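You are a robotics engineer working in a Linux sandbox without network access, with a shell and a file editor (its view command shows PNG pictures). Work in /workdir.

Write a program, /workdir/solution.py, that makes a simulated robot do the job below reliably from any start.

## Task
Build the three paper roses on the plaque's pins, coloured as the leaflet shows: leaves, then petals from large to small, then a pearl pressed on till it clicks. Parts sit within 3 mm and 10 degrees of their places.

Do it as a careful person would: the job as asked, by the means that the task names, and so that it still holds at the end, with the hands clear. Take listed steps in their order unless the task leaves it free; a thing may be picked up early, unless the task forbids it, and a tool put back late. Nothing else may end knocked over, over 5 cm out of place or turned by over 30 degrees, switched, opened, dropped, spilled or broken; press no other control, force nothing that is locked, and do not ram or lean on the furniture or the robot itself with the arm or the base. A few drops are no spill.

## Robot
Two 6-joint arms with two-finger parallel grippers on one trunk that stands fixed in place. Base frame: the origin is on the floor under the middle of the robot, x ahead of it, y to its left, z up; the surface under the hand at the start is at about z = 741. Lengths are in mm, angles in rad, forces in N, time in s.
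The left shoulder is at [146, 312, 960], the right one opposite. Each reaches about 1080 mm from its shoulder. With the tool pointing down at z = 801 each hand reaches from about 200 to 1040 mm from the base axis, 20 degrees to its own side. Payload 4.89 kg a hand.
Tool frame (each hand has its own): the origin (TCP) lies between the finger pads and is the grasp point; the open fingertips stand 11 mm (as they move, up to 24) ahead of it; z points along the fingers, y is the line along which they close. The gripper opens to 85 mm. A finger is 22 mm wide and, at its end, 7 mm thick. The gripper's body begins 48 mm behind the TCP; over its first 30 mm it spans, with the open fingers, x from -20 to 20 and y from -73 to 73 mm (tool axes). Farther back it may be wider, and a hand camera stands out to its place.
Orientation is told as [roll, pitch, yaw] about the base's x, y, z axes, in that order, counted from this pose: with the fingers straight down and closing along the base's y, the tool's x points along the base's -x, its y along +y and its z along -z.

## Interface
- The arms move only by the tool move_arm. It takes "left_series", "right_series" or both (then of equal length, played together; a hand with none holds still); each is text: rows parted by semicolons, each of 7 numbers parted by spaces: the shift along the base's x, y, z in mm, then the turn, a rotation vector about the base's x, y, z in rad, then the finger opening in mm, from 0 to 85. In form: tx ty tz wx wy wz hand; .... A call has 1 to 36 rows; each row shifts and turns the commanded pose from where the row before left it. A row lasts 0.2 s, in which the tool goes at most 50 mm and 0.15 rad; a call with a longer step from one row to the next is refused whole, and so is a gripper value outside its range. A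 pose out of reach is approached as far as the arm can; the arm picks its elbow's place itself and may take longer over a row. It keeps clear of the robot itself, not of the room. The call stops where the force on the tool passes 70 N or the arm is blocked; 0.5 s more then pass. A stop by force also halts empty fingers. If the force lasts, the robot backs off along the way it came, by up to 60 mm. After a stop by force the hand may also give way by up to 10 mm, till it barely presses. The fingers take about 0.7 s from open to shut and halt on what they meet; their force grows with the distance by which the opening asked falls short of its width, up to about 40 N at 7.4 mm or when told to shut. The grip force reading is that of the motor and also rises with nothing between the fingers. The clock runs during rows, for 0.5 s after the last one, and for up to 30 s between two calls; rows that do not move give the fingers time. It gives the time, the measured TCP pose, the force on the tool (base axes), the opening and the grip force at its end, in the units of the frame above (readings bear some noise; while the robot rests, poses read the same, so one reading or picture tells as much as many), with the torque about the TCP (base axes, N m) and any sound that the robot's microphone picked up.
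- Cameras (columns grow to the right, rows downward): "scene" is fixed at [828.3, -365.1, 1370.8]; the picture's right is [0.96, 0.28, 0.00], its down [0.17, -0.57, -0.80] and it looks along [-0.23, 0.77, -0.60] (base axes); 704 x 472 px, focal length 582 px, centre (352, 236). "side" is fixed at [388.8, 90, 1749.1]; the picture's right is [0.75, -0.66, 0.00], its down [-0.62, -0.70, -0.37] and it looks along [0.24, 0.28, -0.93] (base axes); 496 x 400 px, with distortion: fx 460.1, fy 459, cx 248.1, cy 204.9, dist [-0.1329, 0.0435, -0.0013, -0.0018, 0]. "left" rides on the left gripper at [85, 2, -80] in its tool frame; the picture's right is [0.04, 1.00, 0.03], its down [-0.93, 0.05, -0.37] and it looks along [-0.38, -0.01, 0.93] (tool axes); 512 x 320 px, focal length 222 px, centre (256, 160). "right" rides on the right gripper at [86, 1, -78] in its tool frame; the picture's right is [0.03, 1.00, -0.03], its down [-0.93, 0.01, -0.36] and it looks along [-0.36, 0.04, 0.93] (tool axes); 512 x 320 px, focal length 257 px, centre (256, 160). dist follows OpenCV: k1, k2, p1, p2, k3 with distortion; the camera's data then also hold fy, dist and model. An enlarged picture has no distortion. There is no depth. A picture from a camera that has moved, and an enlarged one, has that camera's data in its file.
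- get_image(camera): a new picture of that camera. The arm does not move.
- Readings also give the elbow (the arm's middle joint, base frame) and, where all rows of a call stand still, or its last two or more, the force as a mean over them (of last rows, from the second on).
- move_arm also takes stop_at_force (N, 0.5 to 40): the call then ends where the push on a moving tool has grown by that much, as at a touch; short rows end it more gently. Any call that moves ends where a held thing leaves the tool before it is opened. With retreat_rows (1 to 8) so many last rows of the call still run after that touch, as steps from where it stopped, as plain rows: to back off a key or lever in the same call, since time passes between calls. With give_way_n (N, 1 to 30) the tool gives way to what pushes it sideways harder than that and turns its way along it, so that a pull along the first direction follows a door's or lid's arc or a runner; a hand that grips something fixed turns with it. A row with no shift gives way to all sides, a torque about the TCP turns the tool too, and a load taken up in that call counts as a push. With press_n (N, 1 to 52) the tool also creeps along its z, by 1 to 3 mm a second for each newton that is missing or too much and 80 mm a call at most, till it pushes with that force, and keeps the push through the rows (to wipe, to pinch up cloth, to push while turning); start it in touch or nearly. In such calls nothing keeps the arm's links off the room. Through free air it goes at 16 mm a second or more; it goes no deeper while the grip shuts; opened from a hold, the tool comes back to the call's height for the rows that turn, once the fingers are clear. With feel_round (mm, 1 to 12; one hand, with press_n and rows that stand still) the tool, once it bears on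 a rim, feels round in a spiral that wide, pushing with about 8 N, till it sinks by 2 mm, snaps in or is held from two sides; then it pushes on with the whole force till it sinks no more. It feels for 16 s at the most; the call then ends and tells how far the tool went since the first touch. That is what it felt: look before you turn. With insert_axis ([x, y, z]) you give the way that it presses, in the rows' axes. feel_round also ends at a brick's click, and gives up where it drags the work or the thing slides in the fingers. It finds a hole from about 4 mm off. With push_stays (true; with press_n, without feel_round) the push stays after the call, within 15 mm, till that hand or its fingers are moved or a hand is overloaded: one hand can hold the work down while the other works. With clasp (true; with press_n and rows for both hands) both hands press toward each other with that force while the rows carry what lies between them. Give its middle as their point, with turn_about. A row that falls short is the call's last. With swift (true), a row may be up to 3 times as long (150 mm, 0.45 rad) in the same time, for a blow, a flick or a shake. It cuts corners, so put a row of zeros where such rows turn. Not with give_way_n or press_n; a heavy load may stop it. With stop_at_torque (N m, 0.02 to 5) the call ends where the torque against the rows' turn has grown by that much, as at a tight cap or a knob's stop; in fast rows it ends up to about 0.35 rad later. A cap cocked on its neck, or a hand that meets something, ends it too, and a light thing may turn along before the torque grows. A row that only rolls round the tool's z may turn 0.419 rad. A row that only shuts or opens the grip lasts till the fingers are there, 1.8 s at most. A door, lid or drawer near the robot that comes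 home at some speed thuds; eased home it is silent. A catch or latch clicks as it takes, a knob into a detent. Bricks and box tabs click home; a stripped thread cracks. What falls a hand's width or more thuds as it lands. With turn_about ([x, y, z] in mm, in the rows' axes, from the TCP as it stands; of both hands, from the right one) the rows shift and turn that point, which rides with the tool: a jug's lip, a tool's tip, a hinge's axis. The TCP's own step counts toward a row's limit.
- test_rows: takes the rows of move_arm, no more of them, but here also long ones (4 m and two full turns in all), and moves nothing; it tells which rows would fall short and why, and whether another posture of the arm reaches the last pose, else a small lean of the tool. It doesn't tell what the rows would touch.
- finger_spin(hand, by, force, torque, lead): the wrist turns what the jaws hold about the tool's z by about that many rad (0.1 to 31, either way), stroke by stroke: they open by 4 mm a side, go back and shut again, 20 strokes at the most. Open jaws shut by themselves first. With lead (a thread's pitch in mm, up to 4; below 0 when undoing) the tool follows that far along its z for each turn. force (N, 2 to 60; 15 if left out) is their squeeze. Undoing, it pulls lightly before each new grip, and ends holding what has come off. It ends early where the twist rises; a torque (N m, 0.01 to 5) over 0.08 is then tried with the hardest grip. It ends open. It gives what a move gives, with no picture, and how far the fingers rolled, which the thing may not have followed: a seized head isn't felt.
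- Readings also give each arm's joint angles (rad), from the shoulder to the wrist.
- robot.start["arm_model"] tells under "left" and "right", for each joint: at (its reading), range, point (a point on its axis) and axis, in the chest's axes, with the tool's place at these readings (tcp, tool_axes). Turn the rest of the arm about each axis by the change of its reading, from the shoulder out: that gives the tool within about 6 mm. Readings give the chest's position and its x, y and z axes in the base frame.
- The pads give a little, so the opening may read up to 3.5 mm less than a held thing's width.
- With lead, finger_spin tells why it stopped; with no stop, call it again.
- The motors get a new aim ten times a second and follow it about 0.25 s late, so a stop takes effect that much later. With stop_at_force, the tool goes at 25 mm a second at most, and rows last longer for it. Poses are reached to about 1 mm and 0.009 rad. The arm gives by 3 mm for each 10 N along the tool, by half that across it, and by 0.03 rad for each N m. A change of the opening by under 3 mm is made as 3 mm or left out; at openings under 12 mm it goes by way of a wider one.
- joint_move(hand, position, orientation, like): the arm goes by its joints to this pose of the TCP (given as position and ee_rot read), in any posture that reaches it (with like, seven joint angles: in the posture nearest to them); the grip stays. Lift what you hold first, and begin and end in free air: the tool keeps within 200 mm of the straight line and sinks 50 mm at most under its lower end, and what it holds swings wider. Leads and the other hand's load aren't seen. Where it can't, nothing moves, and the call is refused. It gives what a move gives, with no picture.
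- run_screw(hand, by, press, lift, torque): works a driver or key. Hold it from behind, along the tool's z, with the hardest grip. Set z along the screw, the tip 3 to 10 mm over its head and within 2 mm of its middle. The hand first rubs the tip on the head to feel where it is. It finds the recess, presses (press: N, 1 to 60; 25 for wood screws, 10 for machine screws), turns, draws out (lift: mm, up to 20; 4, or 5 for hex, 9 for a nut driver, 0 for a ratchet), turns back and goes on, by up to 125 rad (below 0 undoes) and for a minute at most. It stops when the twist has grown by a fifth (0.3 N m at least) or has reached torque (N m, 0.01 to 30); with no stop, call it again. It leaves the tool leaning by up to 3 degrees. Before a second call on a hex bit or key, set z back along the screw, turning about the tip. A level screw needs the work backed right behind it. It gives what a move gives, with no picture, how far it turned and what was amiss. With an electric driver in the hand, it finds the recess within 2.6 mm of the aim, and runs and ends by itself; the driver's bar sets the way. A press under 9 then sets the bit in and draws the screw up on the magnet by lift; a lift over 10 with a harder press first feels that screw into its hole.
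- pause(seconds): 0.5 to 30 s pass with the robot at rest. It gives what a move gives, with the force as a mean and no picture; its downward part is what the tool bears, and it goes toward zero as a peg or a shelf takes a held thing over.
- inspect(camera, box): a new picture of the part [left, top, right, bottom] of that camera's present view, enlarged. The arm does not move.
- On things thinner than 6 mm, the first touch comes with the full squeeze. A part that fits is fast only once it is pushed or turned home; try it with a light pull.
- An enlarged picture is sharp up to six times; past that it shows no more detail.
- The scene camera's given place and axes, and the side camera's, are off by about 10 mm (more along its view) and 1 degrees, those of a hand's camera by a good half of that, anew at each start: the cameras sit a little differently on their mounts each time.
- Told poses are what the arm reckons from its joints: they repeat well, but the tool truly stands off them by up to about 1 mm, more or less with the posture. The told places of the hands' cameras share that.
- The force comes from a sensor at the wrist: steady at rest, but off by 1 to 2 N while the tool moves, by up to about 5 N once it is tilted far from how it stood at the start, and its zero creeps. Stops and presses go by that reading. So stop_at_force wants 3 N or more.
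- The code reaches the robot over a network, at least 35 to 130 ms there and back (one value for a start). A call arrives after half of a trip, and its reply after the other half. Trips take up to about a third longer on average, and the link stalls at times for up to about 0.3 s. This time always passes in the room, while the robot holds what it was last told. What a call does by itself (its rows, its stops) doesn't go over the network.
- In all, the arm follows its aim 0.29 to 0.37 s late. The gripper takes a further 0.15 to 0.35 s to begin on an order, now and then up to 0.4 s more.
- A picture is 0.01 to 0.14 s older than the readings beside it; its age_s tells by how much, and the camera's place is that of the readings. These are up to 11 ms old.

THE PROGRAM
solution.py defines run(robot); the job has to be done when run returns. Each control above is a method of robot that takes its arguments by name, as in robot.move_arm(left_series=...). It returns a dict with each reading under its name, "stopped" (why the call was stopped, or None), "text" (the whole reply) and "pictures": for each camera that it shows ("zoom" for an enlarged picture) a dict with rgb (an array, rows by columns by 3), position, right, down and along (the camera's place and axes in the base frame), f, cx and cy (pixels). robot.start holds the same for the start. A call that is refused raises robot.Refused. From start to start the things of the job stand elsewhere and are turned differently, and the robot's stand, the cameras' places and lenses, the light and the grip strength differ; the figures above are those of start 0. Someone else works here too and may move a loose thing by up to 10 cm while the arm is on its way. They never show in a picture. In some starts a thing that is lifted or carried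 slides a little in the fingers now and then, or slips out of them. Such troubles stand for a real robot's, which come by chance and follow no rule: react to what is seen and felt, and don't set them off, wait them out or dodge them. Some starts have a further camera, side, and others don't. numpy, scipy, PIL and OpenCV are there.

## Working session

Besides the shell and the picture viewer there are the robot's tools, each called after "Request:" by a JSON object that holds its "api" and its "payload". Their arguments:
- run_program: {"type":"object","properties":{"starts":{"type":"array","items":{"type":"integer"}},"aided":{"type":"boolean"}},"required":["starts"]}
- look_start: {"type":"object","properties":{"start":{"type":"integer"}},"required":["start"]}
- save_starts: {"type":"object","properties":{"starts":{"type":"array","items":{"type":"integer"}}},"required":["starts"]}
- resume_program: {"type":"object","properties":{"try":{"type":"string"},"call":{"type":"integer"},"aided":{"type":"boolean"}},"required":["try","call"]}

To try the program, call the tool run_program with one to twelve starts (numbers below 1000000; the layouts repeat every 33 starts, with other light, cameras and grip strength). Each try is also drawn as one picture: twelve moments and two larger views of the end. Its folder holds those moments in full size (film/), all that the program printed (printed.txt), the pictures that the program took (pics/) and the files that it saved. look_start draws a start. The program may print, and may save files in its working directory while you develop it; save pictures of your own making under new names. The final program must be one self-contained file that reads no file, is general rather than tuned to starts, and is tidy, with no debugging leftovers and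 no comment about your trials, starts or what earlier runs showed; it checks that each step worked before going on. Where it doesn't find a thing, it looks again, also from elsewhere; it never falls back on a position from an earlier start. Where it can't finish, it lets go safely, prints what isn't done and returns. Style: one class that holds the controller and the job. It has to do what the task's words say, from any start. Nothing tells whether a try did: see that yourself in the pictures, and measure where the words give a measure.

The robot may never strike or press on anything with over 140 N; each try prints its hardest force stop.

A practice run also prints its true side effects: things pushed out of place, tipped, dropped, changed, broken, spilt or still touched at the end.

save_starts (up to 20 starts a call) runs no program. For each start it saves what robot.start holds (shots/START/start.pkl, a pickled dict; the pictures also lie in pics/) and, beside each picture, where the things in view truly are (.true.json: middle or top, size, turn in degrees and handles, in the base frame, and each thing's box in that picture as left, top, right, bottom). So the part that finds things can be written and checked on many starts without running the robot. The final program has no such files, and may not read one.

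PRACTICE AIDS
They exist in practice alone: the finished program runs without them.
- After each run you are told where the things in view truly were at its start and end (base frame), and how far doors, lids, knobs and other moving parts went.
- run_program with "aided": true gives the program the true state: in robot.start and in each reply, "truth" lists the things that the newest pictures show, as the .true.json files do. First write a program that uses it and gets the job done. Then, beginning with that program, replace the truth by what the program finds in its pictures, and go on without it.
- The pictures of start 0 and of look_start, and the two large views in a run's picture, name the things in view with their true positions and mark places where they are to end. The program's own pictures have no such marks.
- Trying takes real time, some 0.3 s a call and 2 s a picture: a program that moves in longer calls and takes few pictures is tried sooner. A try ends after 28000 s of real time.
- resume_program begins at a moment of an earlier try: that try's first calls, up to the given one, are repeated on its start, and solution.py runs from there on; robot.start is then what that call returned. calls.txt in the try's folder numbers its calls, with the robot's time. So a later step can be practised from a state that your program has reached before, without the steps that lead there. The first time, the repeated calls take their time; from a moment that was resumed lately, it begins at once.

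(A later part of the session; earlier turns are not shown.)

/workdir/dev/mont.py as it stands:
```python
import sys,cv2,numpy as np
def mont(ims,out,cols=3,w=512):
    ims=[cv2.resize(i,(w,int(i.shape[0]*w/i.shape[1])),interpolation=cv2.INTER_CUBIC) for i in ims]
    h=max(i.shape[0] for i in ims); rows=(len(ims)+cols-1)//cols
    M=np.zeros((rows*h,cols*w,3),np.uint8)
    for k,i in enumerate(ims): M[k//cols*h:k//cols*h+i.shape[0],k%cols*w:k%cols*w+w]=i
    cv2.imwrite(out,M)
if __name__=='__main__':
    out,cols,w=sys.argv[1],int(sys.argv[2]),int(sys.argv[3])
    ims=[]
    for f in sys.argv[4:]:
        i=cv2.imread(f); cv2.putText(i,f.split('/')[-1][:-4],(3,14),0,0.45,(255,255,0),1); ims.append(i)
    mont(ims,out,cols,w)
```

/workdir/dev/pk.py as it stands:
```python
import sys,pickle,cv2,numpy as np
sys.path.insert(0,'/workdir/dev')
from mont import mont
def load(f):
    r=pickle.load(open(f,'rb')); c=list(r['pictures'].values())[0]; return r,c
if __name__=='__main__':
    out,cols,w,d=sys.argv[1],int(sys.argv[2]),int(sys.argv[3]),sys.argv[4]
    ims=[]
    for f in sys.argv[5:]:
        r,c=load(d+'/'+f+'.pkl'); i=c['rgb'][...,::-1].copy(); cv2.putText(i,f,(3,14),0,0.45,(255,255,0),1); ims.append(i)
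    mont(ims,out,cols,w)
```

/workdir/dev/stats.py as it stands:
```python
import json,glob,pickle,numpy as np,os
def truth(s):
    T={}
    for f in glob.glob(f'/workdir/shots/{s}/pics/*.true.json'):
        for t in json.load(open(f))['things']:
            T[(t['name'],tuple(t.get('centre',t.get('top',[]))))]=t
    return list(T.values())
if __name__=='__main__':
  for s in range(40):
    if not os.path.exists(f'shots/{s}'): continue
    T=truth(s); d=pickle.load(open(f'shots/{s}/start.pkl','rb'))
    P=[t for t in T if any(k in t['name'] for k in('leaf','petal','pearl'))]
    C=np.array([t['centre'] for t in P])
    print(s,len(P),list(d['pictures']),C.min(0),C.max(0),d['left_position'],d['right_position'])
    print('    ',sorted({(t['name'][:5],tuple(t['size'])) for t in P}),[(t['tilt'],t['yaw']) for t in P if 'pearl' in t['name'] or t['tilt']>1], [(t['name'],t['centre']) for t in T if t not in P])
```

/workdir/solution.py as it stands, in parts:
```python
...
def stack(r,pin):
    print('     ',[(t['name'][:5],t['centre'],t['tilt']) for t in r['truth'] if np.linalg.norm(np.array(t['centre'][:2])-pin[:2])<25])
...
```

```bash
cd /workdir && python3 dev/mont.py /tmp/m1.png 4 400 $(for s in 1 2 3 4 5 7 9 11 16 17 18 19 22 24 28 32; do echo shots/$s/pics/000_left.png; done); python3 - <<'E'
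import pickle,numpy as np
for s in range(33):
    d=pickle.load(open(f'/workdir/shots/{s}/start.pkl','rb')); print(s,d['left_position'],d['left_ee_rot'],d['right_position'],end=' | ' if s%2==0 else '\n')
E
```

```text
0 [323.2, 458.0, 1067.3] [0.0, 0.0, 0.0] [559.8, 5.9, 1074.3] | 1 [555.9, 385.4, 1083.6] [0.0, 0.0, 0.0] [578.8, -168.1, 1005.5]
2 [541.3, 468.7, 989.1] [0.0, 0.0, -0.002] [613.3, -55.6, 999.2] | 3 [351.2, 436.9, 1057.0] [0.0, -0.002, 0.0] [469.0, 70.8, 1050.6]
4 [465.0, 480.6, 1011.4] [0.0, 0.0, 0.0] [559.7, 31.6, 1047.7] | 5 [475.6, 296.2, 1047.3] [0.0, 0.0, 0.0] [640.8, -87.9, 1008.5]
6 [435.1, 353.8, 1010.2] [0.0, 0.0, 0.0] [559.7, -35.4, 1036.6] | 7 [590.0, 530.5, 988.4] [0.0, 0.0, 0.0] [607.8, -29.7, 999.2]
8 [492.6, 425.6, 1061.4] [0.0, 0.0, 0.0] [559.9, 16.9, 1029.3] | 9 [520.4, 383.6, 1064.5] [0.0, 0.0, 0.002] [602.2, -167.9, 1063.5]
10 [458.4, 322.5, 998.2] [0.0, 0.0, 0.0] [651.6, -79.4, 1011.7] | 11 [349.8, 522.0, 1021.0] [-0.002, -0.002, 0.0] [560.1, -4.5, 1034.8]
12 [391.2, 515.3, 1066.9] [0.0, 0.0, 0.0] [559.8, 16.2, 1018.4] | 13 [413.1, 555.6, 987.3] [0.001, -0.002, 0.0] [560.4, -10.7, 1053.8]
14 [421.3, 439.1, 989.4] [0.0, 0.0, 0.0] [553.3, 85.0, 975.5] | 15 [438.7, 410.7, 1041.5] [0.0, 0.0, 0.002] [551.8, -102.1, 1081.5]
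16 [475.4, 297.6, 1039.7] [0.0, 0.002, 0.0] [617.2, -192.5, 1034.8] | 17 [486.1, 343.9, 1044.6] [0.0, 0.0, 0.0] [645.7, -145.5, 987.0]
18 [444.1, 543.2, 981.9] [0.0, 0.0, -0.002] [558.1, 54.2, 1047.6] | 19 [453.4, 329.7, 1028.0] [0.0, -0.002, 0.0] [558.7, -41.7, 974.2]
20 [516.8, 330.9, 975.3] [0.0, 0.0, 0.0] [640.8, -86.7, 984.4] | 21 [457.3, 397.4, 999.4] [-0.002, 0.0, 0.0] [599.9, -113.8, 1019.1]
22 [423.8, 516.5, 1009.7] [0.0, 0.0, -0.002] [467.2, 80.7, 1060.8] | 23 [539.7, 370.7, 1077.7] [0.002, 0.0, 0.0] [549.2, -109.0, 971.0]
24 [400.4, 517.0, 1001.0] [-0.002, -0.002, 0.0] [468.0, 75.2, 1033.5] | 25 [422.0, 440.2, 1086.0] [0.002, -0.002, 0.0] [560.2, 0.4, 1007.6]
26 [417.2, 374.4, 1005.7] [0.002, 0.0, -0.002] [559.1, 29.5, 1007.9] | 27 [453.8, 329.2, 1074.0] [0.0, 0.0, 0.0] [569.5, -167.2, 1055.9]
28 [436.8, 430.0, 1032.0] [0.0, 0.0, 0.0] [560.3, 8.9, 1001.3] | 29 [411.0, 499.7, 1046.1] [0.0, -0.007, 0.002] [560.3, 9.7, 1049.5]
30 [433.7, 356.5, 1032.4] [-0.002, -0.002, 0.002] [541.9, -143.5, 982.7] | 31 [309.4, 467.6, 1036.3] [0.0, 0.0, 0.0] [559.7, 9.5, 985.2]
32 [417.6, 445.5, 1058.0] [0.0, 0.0, -0.001] [467.4, 78.5, 1044.0] | 
```

View /tmp/m1.png

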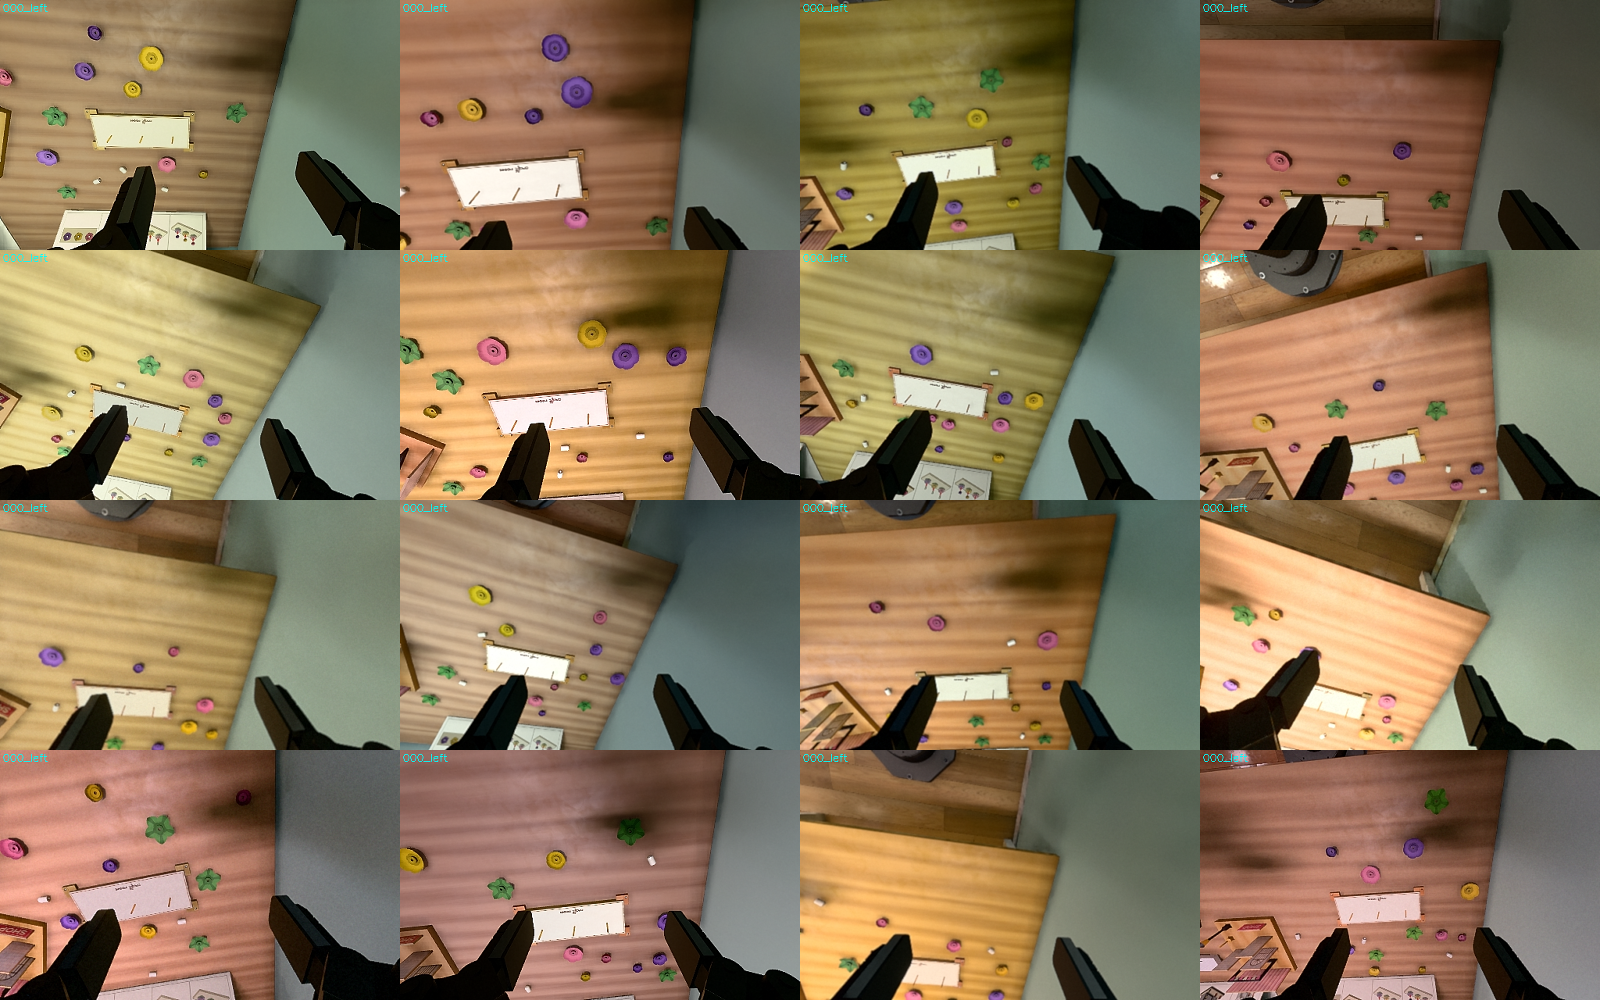

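```bash
cd /workdir && python3 dev/pk.py /tmp/m1.png 4 480 runs/006_start0 over over_z pin0_z pin3_z leaf_a_z leaf_b_z leaf_c_z large_a_z large_b_z large_c_z medium_a_z medium_c_z small_a_z small_b_z small_c_z small_b && python3 dev/pk.py /tmp/m2.png 4 480 runs/012_start0 a2_z a3_z a4_z a5_z a6_z a7_z a8_z a9_z
```

```text
(no output)
```

View /tmp/m1.png

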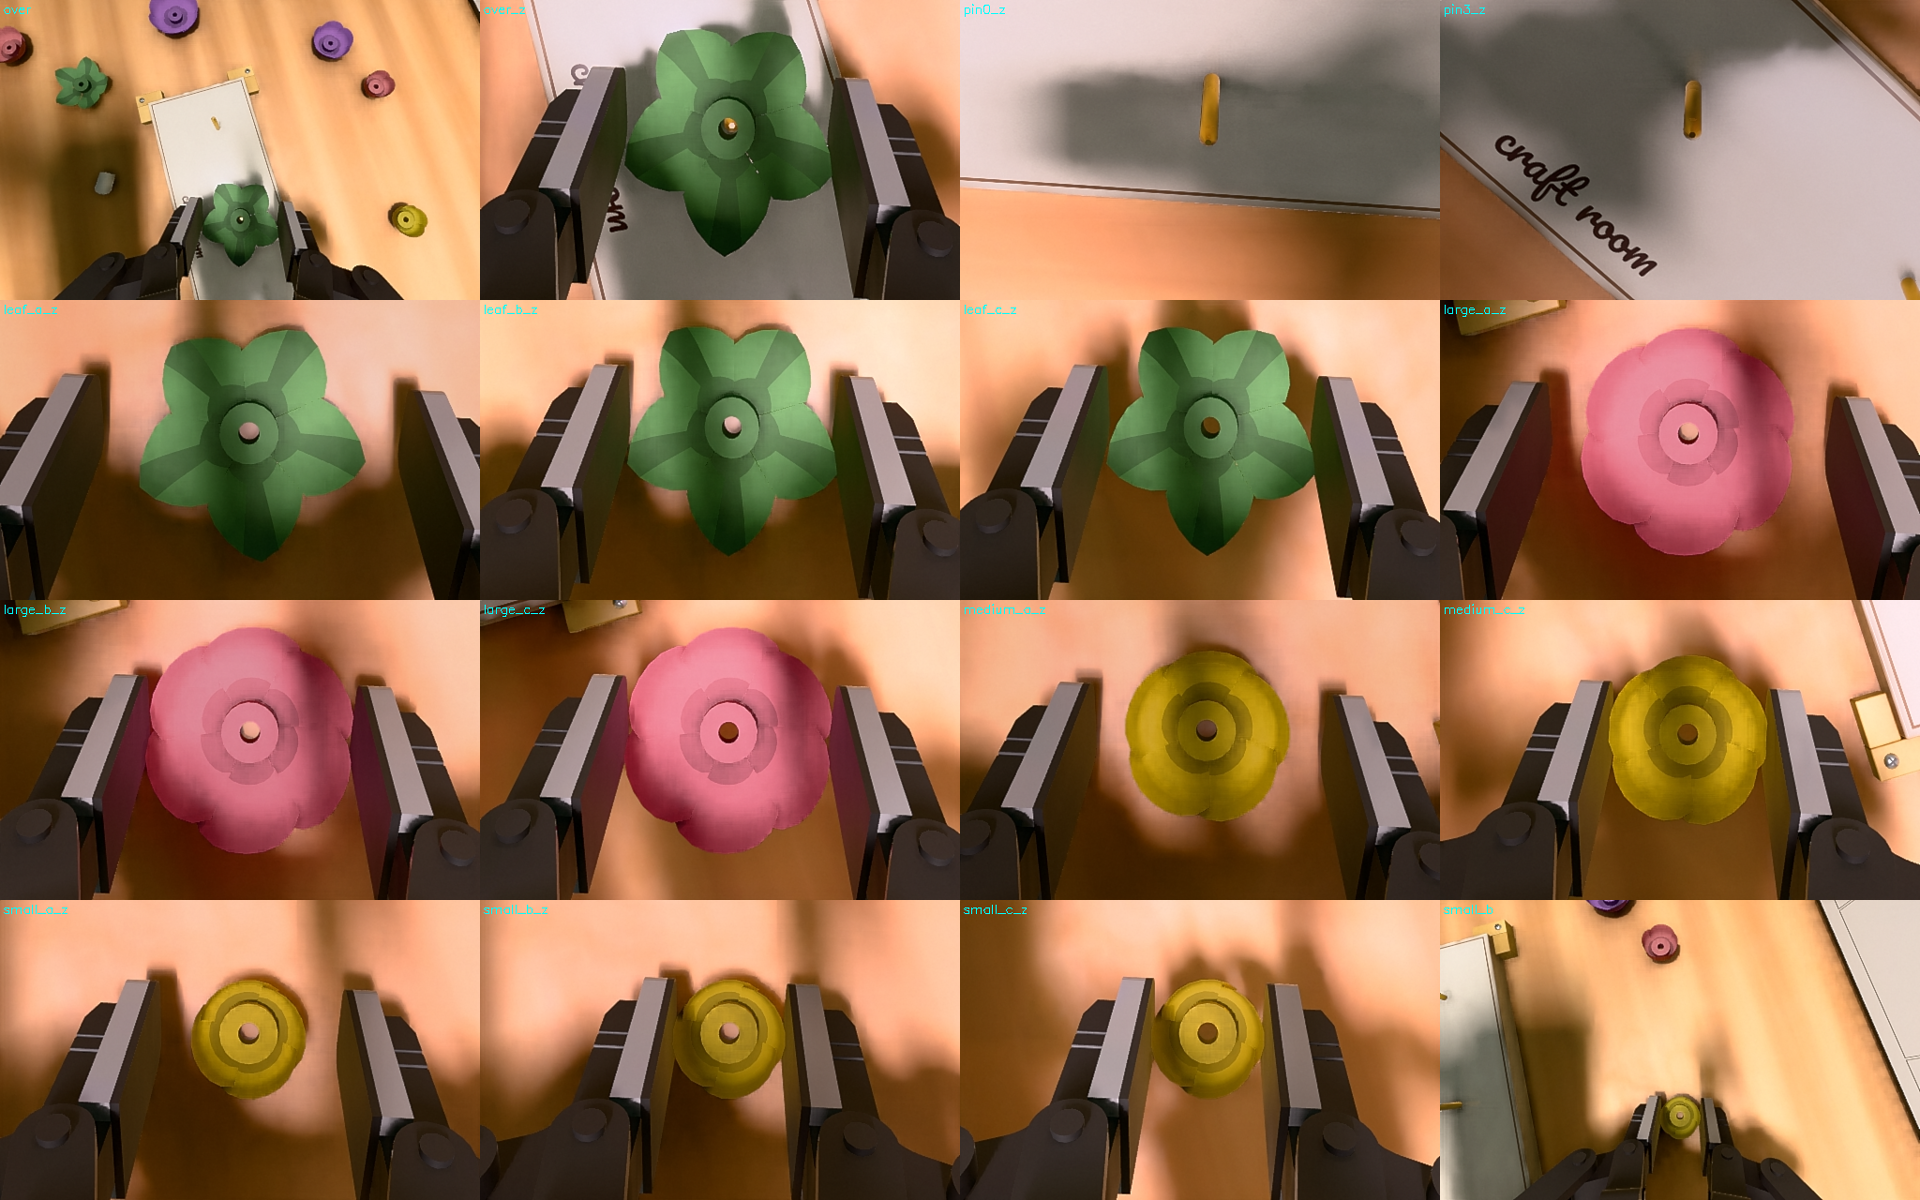

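View /tmp/m2.png

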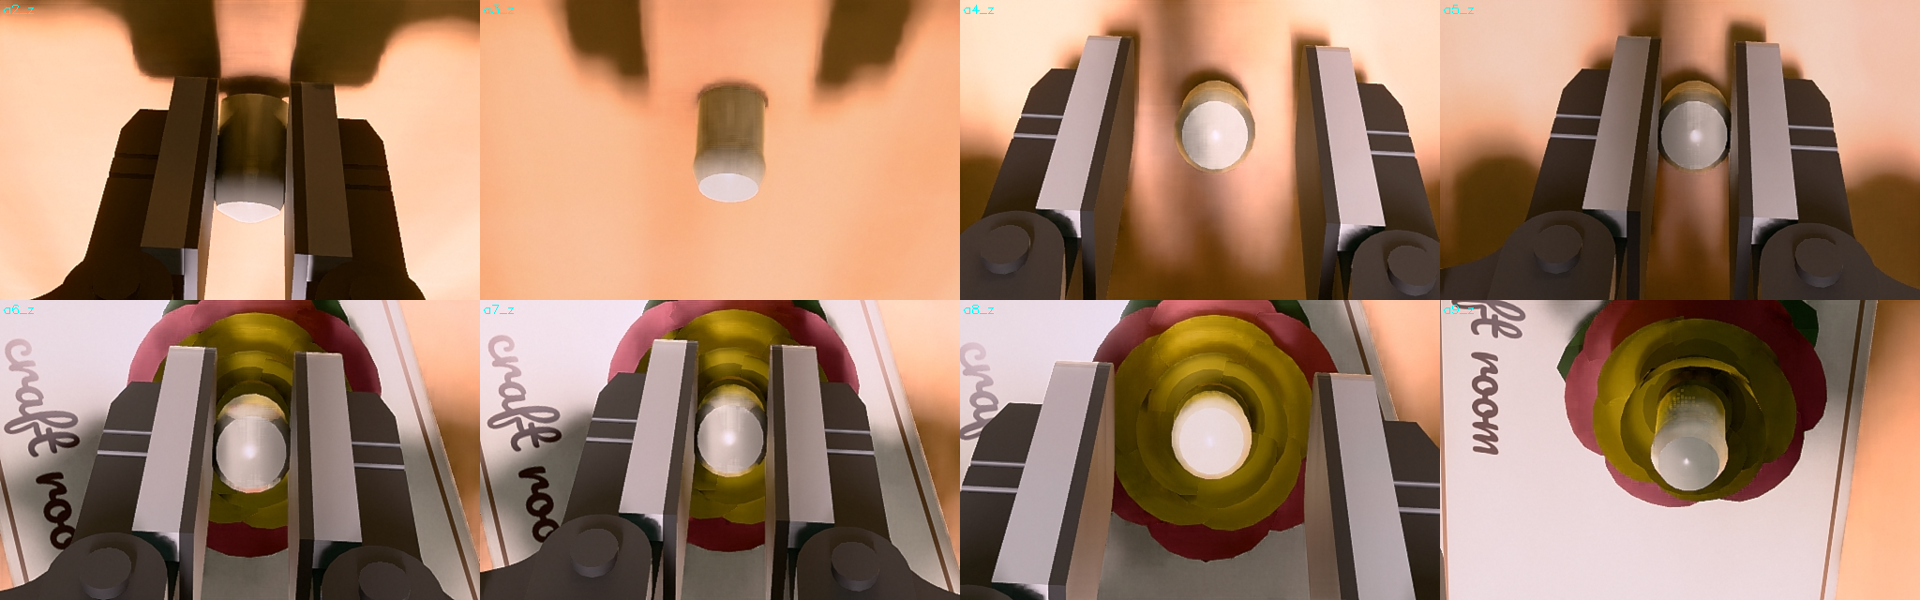

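```bash
mkdir -p /workdir/src && cd /workdir && cat > src/a_head.py <<'E'
"""Build three paper roses on the plaque's pins with the left arm.

A pose is (x, y, z, heading, lean): the TCP in mm, the compass direction in degrees toward which
the hand's camera stands out, and how many degrees the fingers are swung from straight down toward
that direction. The heading is not wrapped, so it also tells how far the wrist is wound.
"""
import cv2
import numpy as np
from scipy import ndimage
from scipy.optimize import least_squares
from scipy.spatial import ConvexHull, cKDTree
from scipy.spatial.transform import Rotation

UP = np.array([0.0, 0.0, 1.0])
TOOL_DOWN = np.diag([-1.0, 1.0, -1.0])
NOMINAL_TABLE = 741.0
PARKED_RIGHT = np.array([350.0, -450.0, 1100.0])

PLAQUE_SIZE = (225.0, 88.0)
PLAQUE_TOP = 11.0
PIN_TOP = 42.0


class Trouble(Exception):
    """A step did not work."""


class RoseBuilder:
    def __init__(self, robot):
        self.robot = robot
        self.reading = robot.start
        self.opening = 85.0
        self.measure_arm()
        self.resync()
        self.table = NOMINAL_TABLE
        self.solids = []
        self.posts = np.zeros((0, 4))
        self.random = np.random.default_rng(0)
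        view = robot.start["pictures"]["left"]
        self.mount = self.axes.T @ (np.array(view["position"]) - self.position)
        self.mount_shift = np.zeros(3)
        self.mount_turn = np.eye(3)

E
cat > src/b_geometry.py <<'E'
    # ------------------------------------------------------------------ geometry

    @staticmethod
    def level(degrees):
        """Horizontal unit vector(s) of a compass direction."""
        angle = np.radians(degrees)
        return np.stack([np.cos(angle), np.sin(angle), np.zeros_like(angle)], -1)

    @staticmethod
    def bearing(vector):
        return np.degrees(np.arctan2(vector[..., 1], vector[..., 0]))

    @staticmethod
    def wrap(degrees, period=360.0):
        return (degrees + period / 2) % period - period / 2

    def frame(self, heading, lean):
        """Tool axes, as columns, of one or many poses."""
        ahead = self.level(heading)
        lean = np.radians(lean)[..., None]
        x = ahead * np.cos(lean) + UP * np.sin(lean)
        z = ahead * np.sin(lean) - UP * np.cos(lean)
        return np.stack([x, np.cross(z, x), z], -1)

    def pose_with(self, tool_point, place, heading, lean):
        """The pose that puts a point of the tool frame at a place."""
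        return np.array([*(place - self.frame(heading, lean) @ tool_point), heading, lean])

    @staticmethod
    def raised(pose, height):
        return pose + np.array([0, 0, height, 0, 0])

    @staticmethod
    def finger_tip(opening):
        """How far the fingertips stand ahead of the TCP."""
        return float(np.interp(opening, [0, 13, 25, 40, 50, 60, 72, 85],
                               [23.8, 24.0, 23.5, 22.2, 20.7, 18.6, 15.3, 10.8]))

    def measure_arm(self):
        """Take the link lengths of the left arm from its model."""
        model = self.robot.start["arm_model"]["left"]
        base, shoulder, _, elbow, wrist, knuckle, flange = np.array(model["point"])
        hinge, swivel = np.array(model["axis"])[[1, 5]]
        self.base = base + self.robot.start["chest position"]
        self.upper_arm = np.linalg.norm(np.cross(elbow - shoulder, hinge))
        self.forearm = np.linalg.norm(np.cross(wrist - elbow, hinge))
        self.arm_offset = abs((knuckle - base) @ hinge)
        self.wrist_across = abs((knuckle - wrist) @ hinge)
        self.wrist_along = (flange - knuckle) @ swivel
        self.hand_length = np.linalg.norm(model["tcp"] - knuckle - self.wrist_along * swivel)
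        self.roll_limit = np.degrees(model["range"][6][1])

    def arm_shape(self, poses):
        """Points along the arm for each pose, and the slack (about mm) left in reach and wrist."""
        axes = self.frame(poses[:, 3], poses[:, 4])
        centre = poses[:, :3] - self.hand_length * axes[..., 2]
        out = centre - self.base
        span = np.hypot(out[:, 0], out[:, 1])
        swing = self.bearing(out) + np.degrees(np.arcsin(np.minimum(1, self.arm_offset / span)))
        ahead, right = self.level(swing), self.level(swing - 90)
        swivel = np.cross(right, axes[..., 2])
        spread = np.linalg.norm(swivel, axis=1)
        swivel /= spread[:, None]
        knuckle = centre - self.wrist_along * swivel
        wrist = knuckle - self.wrist_across * right
        far, high = np.sum((wrist - self.base) * ahead, 1), wrist[:, 2] - self.base[2]
        reach = np.hypot(far, high)
        bend = (reach ** 2 + self.upper_arm ** 2 - self.forearm ** 2) / (2 * reach * self.upper_arm)
        rise = (np.arctan2(high, far) + np.arccos(np.clip(bend, -1, 1)))[:, None]
        elbow = self.base + self.upper_arm * (ahead * np.cos(rise) + UP * np.sin(rise))
        roll = np.degrees(np.arccos(np.clip(-np.sum(axes[..., 0] * swivel, 1), -1, 1)))
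        roll = np.where(abs(poses[:, 3] - swing - 180) < 180, roll, 180)
        slack = np.min([self.upper_arm + self.forearm - 12 - reach, reach - 260, far - 60,
                        span - 220, 4 * (self.roll_limit - 2 - roll), 200 * (spread - 0.45)], 0)
        links = [np.linspace(elbow, wrist, 6), np.linspace(wrist, knuckle, 3), centre[None]]
        return np.concatenate(links).swapaxes(0, 1), slack

    def hand_shape(self, opening):
        """Balls (x, y, z, radius) in the tool frame that cover the hand."""
        half, tip = opening / 2, self.finger_tip(opening)
        balls = [(*(self.mount + [0, 0, -22]), 29), (50, 0, -115, 22), (-38, 0, -104, 28)]
        balls += [(0, 0, z, 42) for z in (-100, -130, -165, -200)]
        for side in (-1, 1):
            for x in (-11, -4, 4, 11):
                balls += [(x, side * (half + y), tip - back, 0) for y, back in
                          ((0, 0), (7, 0), (13, 6), (0, 12), (13, 14), (0, 24), (14, 24))]
            balls.append((0, side * (half + 8), tip - 44, 19))
            balls += [(0, side * y, z, 22) for y in (15, 42 + opening / 9) for z in (-50, -78)]
        return np.array(balls, float)

    def clearance(self, poses, opening, load=None, posts=None):
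        """Room (mm) that each pose leaves; below zero it collides or cannot be reached."""
        poses = np.atleast_2d(poses)
        posts = self.posts if posts is None else posts
        hand = self.hand_shape(opening)
        if load is not None:
            hand = np.vstack([hand, load])
        arm, room = self.arm_shape(poses)
        near = poses[:, None, :3] + hand[:, :3] @ self.frame(poses[:, 3], poses[:, 4]).swapaxes(1, 2)
        radius = hand[:, 3]
        bulky = radius > 0
        room = np.minimum(room, (near[:, bulky, 2] - radius[bulky] - self.table).min(1))
        if len(posts):
            aside = np.linalg.norm(near[:, :, None, :2] - posts[:, :2], axis=-1) - posts[:, 2]
            above = near[:, :, None, 2] - self.table - posts[:, 3]
            room = np.minimum(room, (np.maximum(aside, above).min(2) - radius).min(1))
        points = np.concatenate([near, arm], 1)
        radius = np.concatenate([radius, np.full(arm.shape[1], 66.0)])
        for faces in self.solids:
            outside = (points @ faces[:, :3].T + faces[:, 3]).max(2)
            room = np.minimum(room, (outside - radius).min(1))
        return room

    @staticmethod
    def in_steps(corners, step):
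        """Poses along straight legs, at most one row apart."""
        poses = [corners[0]]
        for a, b in zip(corners, corners[1:]):
            count = max(np.linalg.norm(b[:3] - a[:3]) / step, np.hypot(*(b[3:] - a[3:])) / 7.5)
            poses.extend(np.linspace(a, b, int(np.ceil(count)) + 1)[1:])
        return np.array(poses)

    def route(self, goal, opening, load=None):
        """Corners of a free way from here to the goal."""
        start = self.pose
        ends = self.clearance(np.array([start, goal]), opening, load)

        def free(corners):
            poses = self.in_steps(corners, 15)
            gone = np.r_[0, np.cumsum(np.linalg.norm(np.diff(poses, axis=0), axis=1))]
            needed = np.minimum(ends[0] - 1 + gone / 20, ends[1] - 1 + (gone[-1] - gone) / 20)
            return np.all(self.clearance(poses, opening, load) >= np.minimum(needed, 6))

        def length(corners):
            return np.linalg.norm(np.diff(corners, axis=0) * [1, 1, 2, 1, 4], axis=1).sum()

        if free([start, goal]):
            return [start, goal]
        ways = []
        for _ in range(400):
            wide = self.random.uniform(0.1, 1)
            aside = self.random.normal(size=5) * [160, 160, 0, 0, 0] * wide
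            top = max(start[2], goal[2]) + self.random.uniform(0, 220) * wide
            lifted = [self.raised(end, self.random.choice([0, 0.5, 1]) * (top - end[2]))
                      for end in (start, goal)]
            middle = []
            for share, turned in np.sort(self.random.uniform(-0.4, 1.4, (2, 2)).clip(0, 1), 0):
                corner = start + (goal - start) * [share, share, 0, turned, share] + aside
                corner[2] = top
                corner[4] *= 1 - wide * self.random.integers(2)
                middle.append(corner)
            ways.append([start, lifted[0], *middle, lifted[1], goal])
        for corners in sorted(ways, key=length):
            if self.clearance(np.array(corners[2:4]), opening, load).min() > 0 and free(corners):
                return corners
        raise Trouble("no free way for the arm")

E
cat > src/c_motion.py <<'E'
    # ------------------------------------------------------------------ motion

    @property
    def position(self):
        return np.array(self.reading["left_position"], float)

    @property
    def axes(self):
        return Rotation.from_euler("xyz", self.reading["left_ee_rot"]).as_matrix() @ TOOL_DOWN

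    def resync(self):
        """Take the measured pose as the commanded one."""
        joints = self.reading["left_joint angles"]
        wound = 180 + np.degrees(joints[6] - joints[0])
        heading = wound + self.wrap(self.bearing(self.axes[:, 1]) + 90 - wound)
        lean = np.degrees(np.arctan2(self.axes[2, 0], -self.axes[2, 2]))
        self.pose = np.array([*self.position, heading, lean])
        self.aimed_axes = self.axes

    def follow(self, corners, step=45.0, rest=0, **options):
        """Run through poses; returns why the arm stopped early, or None."""
        poses = list(self.in_steps([self.pose, *corners], step)[1:]) + [corners[-1]] * rest
        while poses:
            rows = []
            for pose in poses[:36]:
                axes = self.frame(pose[3], pose[4])
                turn = Rotation.from_matrix(axes @ self.aimed_axes.T).as_rotvec()
                turn /= max(1, np.linalg.norm(turn) / 0.148)
                rows.append(" ".join(f"{v:.6f}" for v in (*(pose - self.pose)[:3], *turn, self.opening)))
                self.pose = pose
                self.aimed_axes = Rotation.from_rotvec(turn).as_matrix() @ self.aimed_axes
            poses = poses[36:]
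            self.reading = self.robot.move_arm(left_series=";".join(rows), **options)
            if self.reading["stopped"]:
                self.resync()
                return self.reading["stopped"]
        return None

    def set_fingers(self, opening):
        self.opening = float(opening)
        self.follow([self.pose], rest=2)
        return self.reading["left_opening"]

    def travel(self, goal, load=None):
        stop = self.follow(self.route(goal, self.opening, load)[1:], rest=1)
        if stop:
            raise Trouble(stop)

    def park_right_arm(self):
        shift = PARKED_RIGHT - self.reading["right_position"]
        count = int(np.linalg.norm(shift) / 45) + 1
        row = "{:.3f} {:.3f} {:.3f} 0 0 0 85".format(*shift / count)
        self.reading = self.robot.move_arm(right_series=";".join([row] * count))

E
cat > src/d_pictures.py <<'E'
    # ------------------------------------------------------------------ pictures

    def as_view(self, picture, on_hand):
        """A picture with its camera's place; the hand camera's is corrected by the calibration."""
        place = np.array(picture["position"], float)
        axes = np.array([picture["right"], picture["down"], picture["along"]], float).T
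        if on_hand:
            place = place + self.axes @ self.mount_shift
            axes = self.axes @ self.mount_turn @ self.axes.T @ axes
        return {"rgb": np.asarray(picture["rgb"], np.float32), "place": place, "axes": axes,
                "f": float(picture["f"]), "centre": np.array([picture["cx"], picture["cy"]]) - 0.5}

    def look(self, camera="left"):
        return self.as_view(self.robot.get_image(camera=camera)["pictures"][camera], camera == "left")

    @staticmethod
    def project(view, points):
        local = (points - view["place"]) @ view["axes"]
        return view["centre"] + view["f"] * local[..., :2] / np.maximum(local[..., 2:], 1e-3)

    @staticmethod
    def ray(view, pixels):
        flat = (np.asarray(pixels, float) - view["centre"]) / view["f"]
        return np.concatenate([flat, np.ones_like(flat[..., :1])], -1) @ view["axes"].T

    def on_level(self, view, pixels, height):
        ray = self.ray(view, pixels)
        return view["place"] + ray * (height - view["place"][2]) / ray[..., 2:]

    def sample(self, view, points):
        """Colours seen at a 2-D array of points, and which of the points are in the picture."""
        pixels = self.project(view, points).astype(np.float32)
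        limit = np.array(view["rgb"].shape[1::-1]) - 1
        colours = cv2.remap(view["rgb"], pixels, None, cv2.INTER_LINEAR, borderMode=cv2.BORDER_REPLICATE)
        return colours, np.all((pixels >= 0) & (pixels <= limit), -1)

    @staticmethod
    def grid(centre, half, step, across=(1.0, 0, 0), down=(0, -1.0, 0)):
        """A square array of points in a plane."""
        ticks = np.arange(-round(half / step), round(half / step) + 1) * step
        return centre + ticks[None, :, None] * np.array(across) + ticks[:, None, None] * np.array(down)

E
cat > src/e_room.py <<'E'
    # ------------------------------------------------------------------ the room

    def find_wall(self, views, inside):
        """The wall on the left begins where the warm colour of the table top ends."""
        best = (0.0, None)
        offsets, along = np.arange(10.0, 500, 2), np.arange(-300.0, 460, 8)
        origin = np.array([*inside[:2], self.table])
        for direction in np.arange(45.0, 135, 0.5):
            normal, tangent = self.level(direction), self.level(direction - 90)
            points = origin + offsets[:, None, None] * normal + along[None, :, None] * tangent
            votes = 0
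            for view in views:
                rgb, seen = self.sample(view, points)
                warmth = (rgb[..., 0] - rgb[..., 2]) / (rgb[..., 0] + rgb[..., 2] + 20)
                votes += (np.clip((warmth[:-4] - warmth[4:]) / 0.15, -1, 1) * seen[4:] * seen[:-4]).sum(1)
            votes = ndimage.gaussian_filter1d(votes, 1)
            if votes.max() > best[0]:
                best = (votes.max(), np.array([[*-normal, normal @ origin + offsets[votes.argmax() + 2]]]))
        return best[1] if best[0] > 12 else None

    def find_plaque(self, view):
        """Middle of the white plaque and the direction of its long side (toward the left)."""
        points = self.grid(np.array([720.0, 250.0, self.table + PLAQUE_TOP]), 480, 1.5)
        rgb, seen = self.sample(view, points)
        white = cv2.morphologyEx(rgb.min(2) * seen, cv2.MORPH_CLOSE, np.ones((5, 5)))
        best = (0.35, None)
        for threshold in range(50, 240, 10):
            mask = (white > threshold).astype(np.uint8)
            for contour in cv2.findContours(mask, cv2.RETR_LIST, cv2.CHAIN_APPROX_SIMPLE)[0]:
                area = cv2.contourArea(contour)
                if area < 4000:
                    continue
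                (column, row), (width, height), angle = cv2.minAreaRect(contour)
                size = np.array([max(width, height), min(width, height)]) * 1.5
                misfit = np.abs(size / PLAQUE_SIZE - 1).sum() + 1 - area / (width * height)
                if misfit < best[0]:
                    direction = (-angle if width > height else 90 - angle) % 180
                    best = (misfit, (points[0, 0] + 1.5 * np.array([column, -row, 0]), direction))
        return best[1]

E
cat > dev/build.py <<'E'
import glob,sys
src=''.join(open(f).read() for f in sorted(glob.glob('/workdir/src/*.py')))
open('/workdir/dev/roses.py','w').write(src)
if len(sys.argv)>1:
    tail=''.join('\n'+open(f).read() for f in sys.argv[1:] if f!='final')
    open('/workdir/solution.py','w').write(src.rstrip()+'\n'+tail)
E
python3 dev/build.py && cat > /tmp/t1.py <<'E'
import sys,pickle,time; sys.path.insert(0,'/workdir/dev')
from roses import *
from stats import truth
class F: pass
for s in range(40):
    r=F(); r.start=pickle.load(open(f'/workdir/shots/{s}/start.pkl','rb')); b=RoseBuilder(r)
    V={k:b.as_view(v,False) for k,v in r.start['pictures'].items()}
    t=time.time(); w=b.find_wall([V['left']],b.position); w2=b.find_wall([V['scene']],b.position); t=time.time()-t
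    p=b.find_plaque(V['scene']); p2=b.find_plaque(V['left'])
    arm,sl=b.arm_shape(b.pose[None]); b.solids=[w]
    P=np.array([t['centre'] for t in truth(s) if any(k in t['name'] for k in('leaf','petal','pearl'))])
    f=lambda p:None if p is None else (*p[0][:2].round().astype(int).tolist(),round(p[1]))
    c=(p or p2 or [np.zeros(3)])[0]
    print(s,'elb',np.abs(arm[0,0]-r.start['left_elbow']).max().round(),'sl',sl.round(),'clr',b.clearance(b.pose,85).round(),'wall',b.bearing(-w[0]).round(),b.bearing(-w2[0]).round(),(w[0,:3]@c+w[0,3]).round(),(w2[0,:3]@c+w2[0,3]).round(),'part',(P@w[0,:3]+w[0,3]).min().round(),'base',(w[0,:3]@b.base+w[0,3]).round(),f(p),f(p2))
print(t)
E
python3 /tmp/t1.py
```

```text
0 elb 5.0 sl [46.] clr [46.] wall 90.0 88.0 296.0 303.0 part 73.0 base 200.0 (585, 320, 88) (567, 317, 89)
1 elb 7.0 sl [110.] clr [18.] wall 83.0 82.0 300.0 298.0 part 84.0 base 198.0 (698, 239, 82) (706, 239, 84)
2 elb 7.0 sl [110.] clr [13.] wall 91.0 90.0 297.0 299.0 part 47.0 base 202.0 (673, 336, 90) (693, 305, 91)
3 elb 6.0 sl [71.] clr [34.] wall 92.0 94.0 305.0 290.0 part 56.0 base 171.0 (573, 300, 91) (552, 319, 92)
4 elb 7.0 sl [110.] clr [30.] wall 87.0 86.0 326.0 299.0 part 77.0 base 236.0 (745, 294, 85) None
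5 elb 7.0 sl [110.] clr [32.] wall 80.0 82.0 295.0 303.0 part 78.0 base 156.0 (740, 153, 80) (729, 157, 80)
6 elb 8.0 sl [110.] clr [71.] wall 86.0 87.0 312.0 296.0 part 40.0 base 193.0 (691, 262, 87) (706, 273, 87)
7 elb 6.0 sl [110.] clr [51.] wall 90.0 88.0 311.0 291.0 part 58.0 base 301.0 (742, 404, 90) (743, 422, 90)
8 elb 7.0 sl [110.] clr [16.] wall 92.0 92.0 266.0 316.0 part 66.0 base 168.0 (650, 337, 93) (681, 300, 92)
9 elb 7.0 sl [110.] clr [24.] wall 82.0 81.0 280.0 302.0 part 67.0 base 202.0 (725, 248, 82) (725, 221, 83)
10 elb 7.0 sl [110.] clr [94.] wall 81.0 81.0 264.0 320.0 part 79.0 base 224.0 (747, 271, 81) (753, 241, 81)
11 elb 5.0 sl [87.] clr [49.] wall 98.0 96.0 318.0 297.0 part 48.0 base 217.0 (654, 396, 97) (634, 431, 97)
12 elb 6.0 sl [110.] clr [17.] wall 81.0 82.0 310.0 294.0 part 52.0 base 240.0 (651, 255, 82) None
13 elb 5.0 sl [110.] clr [71.] wall 84.0 85.0 310.0 294.0 part 57.0 base 320.0 (757, 357, 82) None
14 elb 7.0 sl [100.] clr [46.] wall 90.0 88.0 302.0 289.0 part 90.0 base 205.0 (681, 323, 88) (683, 332, 91)
15 elb 6.0 sl [110.] clr [12.] wall 90.0 90.0 297.0 307.0 part 69.0 base 158.0 (763, 275, 90) (757, 274, 89)
16 elb 7.0 sl [110.] clr [21.] wall 78.0 78.0 315.0 297.0 part 49.0 base 157.0 (743, 106, 77) (733, 132, 77)
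17 elb 7.0 sl [110.] clr [34.] wall 76.0 78.0 332.0 285.0 part 30.0 base 207.0 (714, 135, 77) (718, 167, 77)
18 elb 5.0 sl [110.] clr [71.] wall 96.0 95.0 332.0 299.0 part 82.0 base 276.0 (708, 432, 95) (683, 475, 96)
19 elb 7.0 sl [110.] clr [49.] wall 76.0 74.0 291.0 293.0 part 44.0 base 209.0 (831, 136, 75) None
20 elb 7.0 sl [110.] clr [22.] wall 80.0 82.0 325.0 298.0 part 60.0 base 178.0 (759, 141, 80) None
21 elb 6.0 sl [110.] clr [33.] wall 82.0 81.0 300.0 312.0 part 93.0 base 208.0 (678, 235, 81) None
22 elb 6.0 sl [110.] clr [17.] wall 98.0 98.0 295.0 305.0 part 51.0 base 196.0 (565, 387, 98) (569, 379, 98)
23 elb 7.0 sl [110.] clr [38.] wall 83.0 84.0 299.0 300.0 part 95.0 base 205.0 (717, 245, 84) (725, 248, 84)
24 elb 6.0 sl [103.] clr [98.] wall 98.0 98.0 281.0 228.0 part 67.0 base 274.0 None (576, 480, 98)
25 elb 6.0 sl [110.] clr [110.] wall 94.0 96.0 310.0 302.0 part 82.0 base 258.0 (671, 416, 96) (685, 424, 95)
26 elb 6.0 sl [110.] clr [11.] wall 92.0 92.0 295.0 303.0 part 69.0 base 123.0 (676, 264, 90) (676, 265, 91)
27 elb 7.0 sl [110.] clr [72.] wall 80.0 79.0 312.0 297.0 part 73.0 base 211.0 (718, 201, 79) (732, 207, 80)
28 elb 7.0 sl [110.] clr [17.] wall 85.0 84.0 315.0 299.0 part 82.0 base 193.0 (781, 234, 84) None
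29 elb 6.0 sl [110.] clr [110.] wall 76.0 77.0 289.0 306.0 part 40.0 base 347.0 (769, 310, 79) None
30 elb 6.0 sl [110.] clr [27.] wall 84.0 83.0 323.0 294.0 part 47.0 base 163.0 (739, 182, 84) (1043, 206, 86)
31 elb 5.0 sl [34.] clr [34.] wall 85.0 86.0 307.0 298.0 part 76.0 base 291.0 (697, 349, 85) (686, 364, 85)
32 elb 6.0 sl [110.] clr [64.] wall 93.0 91.0 295.0 299.0 part 49.0 base 215.0 (593, 367, 94) (598, 366, 93)
33 elb 6.0 sl [49.] clr [49.] wall 89.0 87.0 279.0 309.0 part 71.0 base 205.0 (562, 337, 88) None
34 elb 7.0 sl [110.] clr [89.] wall 82.0 83.0 250.0 332.0 part 78.0 base 197.0 (727, 278, 82) (704, 233, 82)
35 elb 7.0 sl [110.] clr [79.] wall 91.0 90.0 327.0 296.0 part 48.0 base 204.0 (678, 307, 90) (694, 312, 90)
36 elb 6.0 sl [46.] clr [35.] wall 90.0 92.0 299.0 292.0 part 51.0 base 175.0 (564, 300, 91) (551, 312, 92)
37 elb 6.0 sl [110.] clr [24.] wall 87.0 88.0 292.0 301.0 part 63.0 base 222.0 (756, 313, 87) None
38 elb 7.0 sl [110.] clr [44.] wall 79.0 82.0 296.0 299.0 part 76.0 base 159.0 (735, 150, 81) None
39 elb 6.0 sl [110.] clr [12.] wall 86.0 86.0 294.0 299.0 part 35.0 base 195.0 (687, 277, 86) None
0.5091557502746582
```

```bash
cd /workdir && python3 - <<'E'
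import re
p='src/a_head.py'; s=open(p).read()
s=s.replace('''        view = robot.start["pictures"]["left"]
        self.mount = self.axes.T @ (np.array(view["position"]) - self.position)
        self.mount_shift = np.zeros(3)
        self.mount_turn = np.eye(3)
''','''        self.mount_shift = np.zeros(3)
        self.mount_turn = np.eye(3)
        self.lens = self.in_tool_frame(self.as_view(robot.start["pictures"]["left"], True))
''')
open(p,'w').write(s)
p='src/b_geometry.py'; s=open(p).read()
s=s.replace('self.mount + [0, 0, -22]','self.lens["place"] + [0, 0, -22]')
open(p,'w').write(s)
p='src/d_pictures.py'; s=open(p).read()
s=s.replace('''    @staticmethod
    def project(''','''    def in_tool_frame(self, view):
        return {**view, "place": (view["place"] - self.position) @ self.axes,
                "axes": self.axes.T @ view["axes"]}

    def zoom(self, centre, half):
        """An enlarged picture, from the hand, of a ball of the given radius."""
        local = (centre - self.position) @ self.axes
        middle = self.project(self.lens, local)
        size = np.array(self.lens["rgb"].shape[1::-1])
        depth = max(20.0, (local - self.lens["place"]) @ self.lens["axes"][:, 2])
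        box = np.round(size * np.clip(2 * half * self.lens["f"] / depth / size[1], 1 / 6, 1))
        corner = np.clip(np.round(middle - box / 2), 0, size - box)
        reply = self.robot.inspect(camera="left", box=[int(v) for v in (*corner, *(corner + box))])
        return self.as_view(reply["pictures"]["zoom"], True)

    def go_to_see(self, target, distance, off_axis=14.0, slant=0.0):
        """Bring the camera over a target, which then shows off_axis degrees from the tool's z."""
        angle = np.radians(off_axis)
        point = self.lens["place"] + distance * np.array([-np.sin(angle), 0, np.cos(angle)])
        poses = np.array([self.pose_with(point, target, heading, off_axis + slant + extra)
                          for heading in range(-20, 400, 10) for extra in range(-30, 41, 5)])
        cost = abs(poses[:, 4] - off_axis - slant) + abs(poses[:, 3] - self.pose[3]) / 30
        cost[self.clearance(poses, self.opening) < 10] = np.inf
        if np.isinf(cost.min()):
            raise Trouble("no pose from which to look")
        self.travel(poses[cost.argmin()])

    @staticmethod
    def project(''')
open(p,'w').write(s)
E
cat > dev/rec.py <<'E'

import pickle as _pk, sys as _sys
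class Rec:
    def __init__(s, robot):
        s.r = robot; s.start = robot.start; s.Refused = robot.Refused; s.tag = ''; s.f = open('rec.pkl', 'wb'); s.truth = robot.start.get('truth', []); s.n = 0
        _pk.dump(('start', '', {}, robot.start), s.f)
    def __getattr__(s, name):
        def call(**kw):
            r = getattr(s.r, name)(**kw); s.n += 1
            _pk.dump((name, s.tag, kw, r), s.f); s.f.flush()
            if r.get('truth'): s.truth = r['truth']
            return r
        return call
_log = None
def log(*a):
    global _log
    if _log is None: _log = open('log.txt', 'w')
    print(*[np.round(x, 2) if isinstance(x, (np.ndarray, float)) else x for x in a], file=_log, flush=True)
E
cat > dev/t_collect.py <<'E'

def run(robot):
    robot = Rec(robot); b = RoseBuilder(robot)
    b.park_right_arm()
    v = b.look(); b.solids = [b.find_wall([v], b.position)]
    c, d = b.find_plaque(b.look('scene'))
    w = b.solids[0][0]; c = c - w[:3] * (w[:3] @ c + w[3] - 298)
    U, V = b.level(d - 90), b.level(d); c[2] = b.table
    n = -U * 0.77 + UP * 0.64
    b.solids.append(np.array([[*n, -n @ (c + 270 * U)], [0, 0, 1, -b.table - 260]]))
    for k, (u, v_, hd, lean) in enumerate([(-160, -40, 180, 0), (-160, -260, 180, 0), (30, -230, 25, 52), (50, -20, 30, 52)]):
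        for i, (du, dv) in enumerate([(0, 0), (-40, 0), (0, -40)]):
            robot.tag = 'st%d_%d' % (k, i)
            if i == 0:
                for back in range(0, 300, 20):
                    ps = np.array([b.pose_with(b.lens['place'], c + (u - back + a) * U + (v_ + e) * V + 400 * UP, hd, lean) for a, e in [(0, 0), (-40, 0), (0, -40)]])
                    if b.clearance(ps, b.opening).min() > 0: break
                    ps[:, :3] += 2 * back * U
                    if b.clearance(ps, b.opening).min() > 0: break
                    if hd < 100: hd += 5
                log('station', k, back, hd)
            b.travel(ps[i])
            if k == 0 and i == 0:
                for g in (70, 40, 14):
                    robot.tag = 'fing%d' % g
                    b.set_fingers(g); b.look()
                    for side in (-1, 1): b.zoom(b.position + b.axes @ [4, side * (g / 2 + 4), 14], 22)
                robot.tag = 'st0_0'
            b.look()
    robot.tag = 'leaflet'; b.zoom(c + 350 * U - 40 * V + 60 * UP, 90)
    for i, (u, v_) in enumerate([(1, -1), (1, 0), (1, 1), (0, 1), (-1, 1), (-1, 0), (-1, -1), (0, -1), (0, 0)]):
        robot.tag = 'tile%d' % i; t = c + 180 * (u * U + v_ * V)
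        b.go_to_see(t, 360); v = b.zoom(t, 120); log(robot.tag, t, b.pose, b.position - b.pose[:3])
    c, d = b.find_plaque(v); U, V = b.level(d - 90), b.level(d)
    b.set_fingers(40)
    for k in (1, 0, -1):
        pin = c + 9.5 * U + 68 * k * V + 31 * UP
        for j, (hd, lean, off, dist) in enumerate([(50, 30, 30, 150), (50, 30, 5, 150), (50, 30, 30, 280), (90, 30, 30, 150), (330, 30, 30, 150), (330, 30, 5, 150)][:6 if k == -1 else 2]):
            a = np.radians(off); p = b.pose_with(b.lens['place'] + dist * np.array([-np.sin(a), 0, np.cos(a)]), pin, hd, lean)
            if b.clearance(p, 40) < 0: log('skip', k, j); continue
            robot.tag = 'pin%d_%d' % (k, j); b.travel(p); b.zoom(pin, 30)
            e = [b.position - p[:3]]
            for _ in range(3):
                b.follow([b.pose - np.r_[e[-1], 0, 0]], rest=1); e.append(b.position - p[:3])
            log(robot.tag, *e)
    b.set_fingers(0); robot.tag = 'touch'
    p = b.pose_with(np.array([-11, 0, 23.8]), c - 25 * U - 34 * V, 40, 30)
    b.travel(b.raised(p, 90)); b.follow([b.raised(p, 25)])
    for st in (4, 1, 0.5):
        log(b.follow([b.raised(p, -20)], step=st, stop_at_force=3), (b.position + b.axes @ [-11, 0, 23.8]), b.reading['left_wrist_force'])
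        b.follow([b.raised(b.pose, 5)], rest=1)
    log([t for t in robot.truth if 'plaque' in t['name']])
    b.follow([b.raised(b.pose, 100)])
E
python3 dev/build.py dev/rec.py dev/t_collect.py
```

```text
(no output)
```

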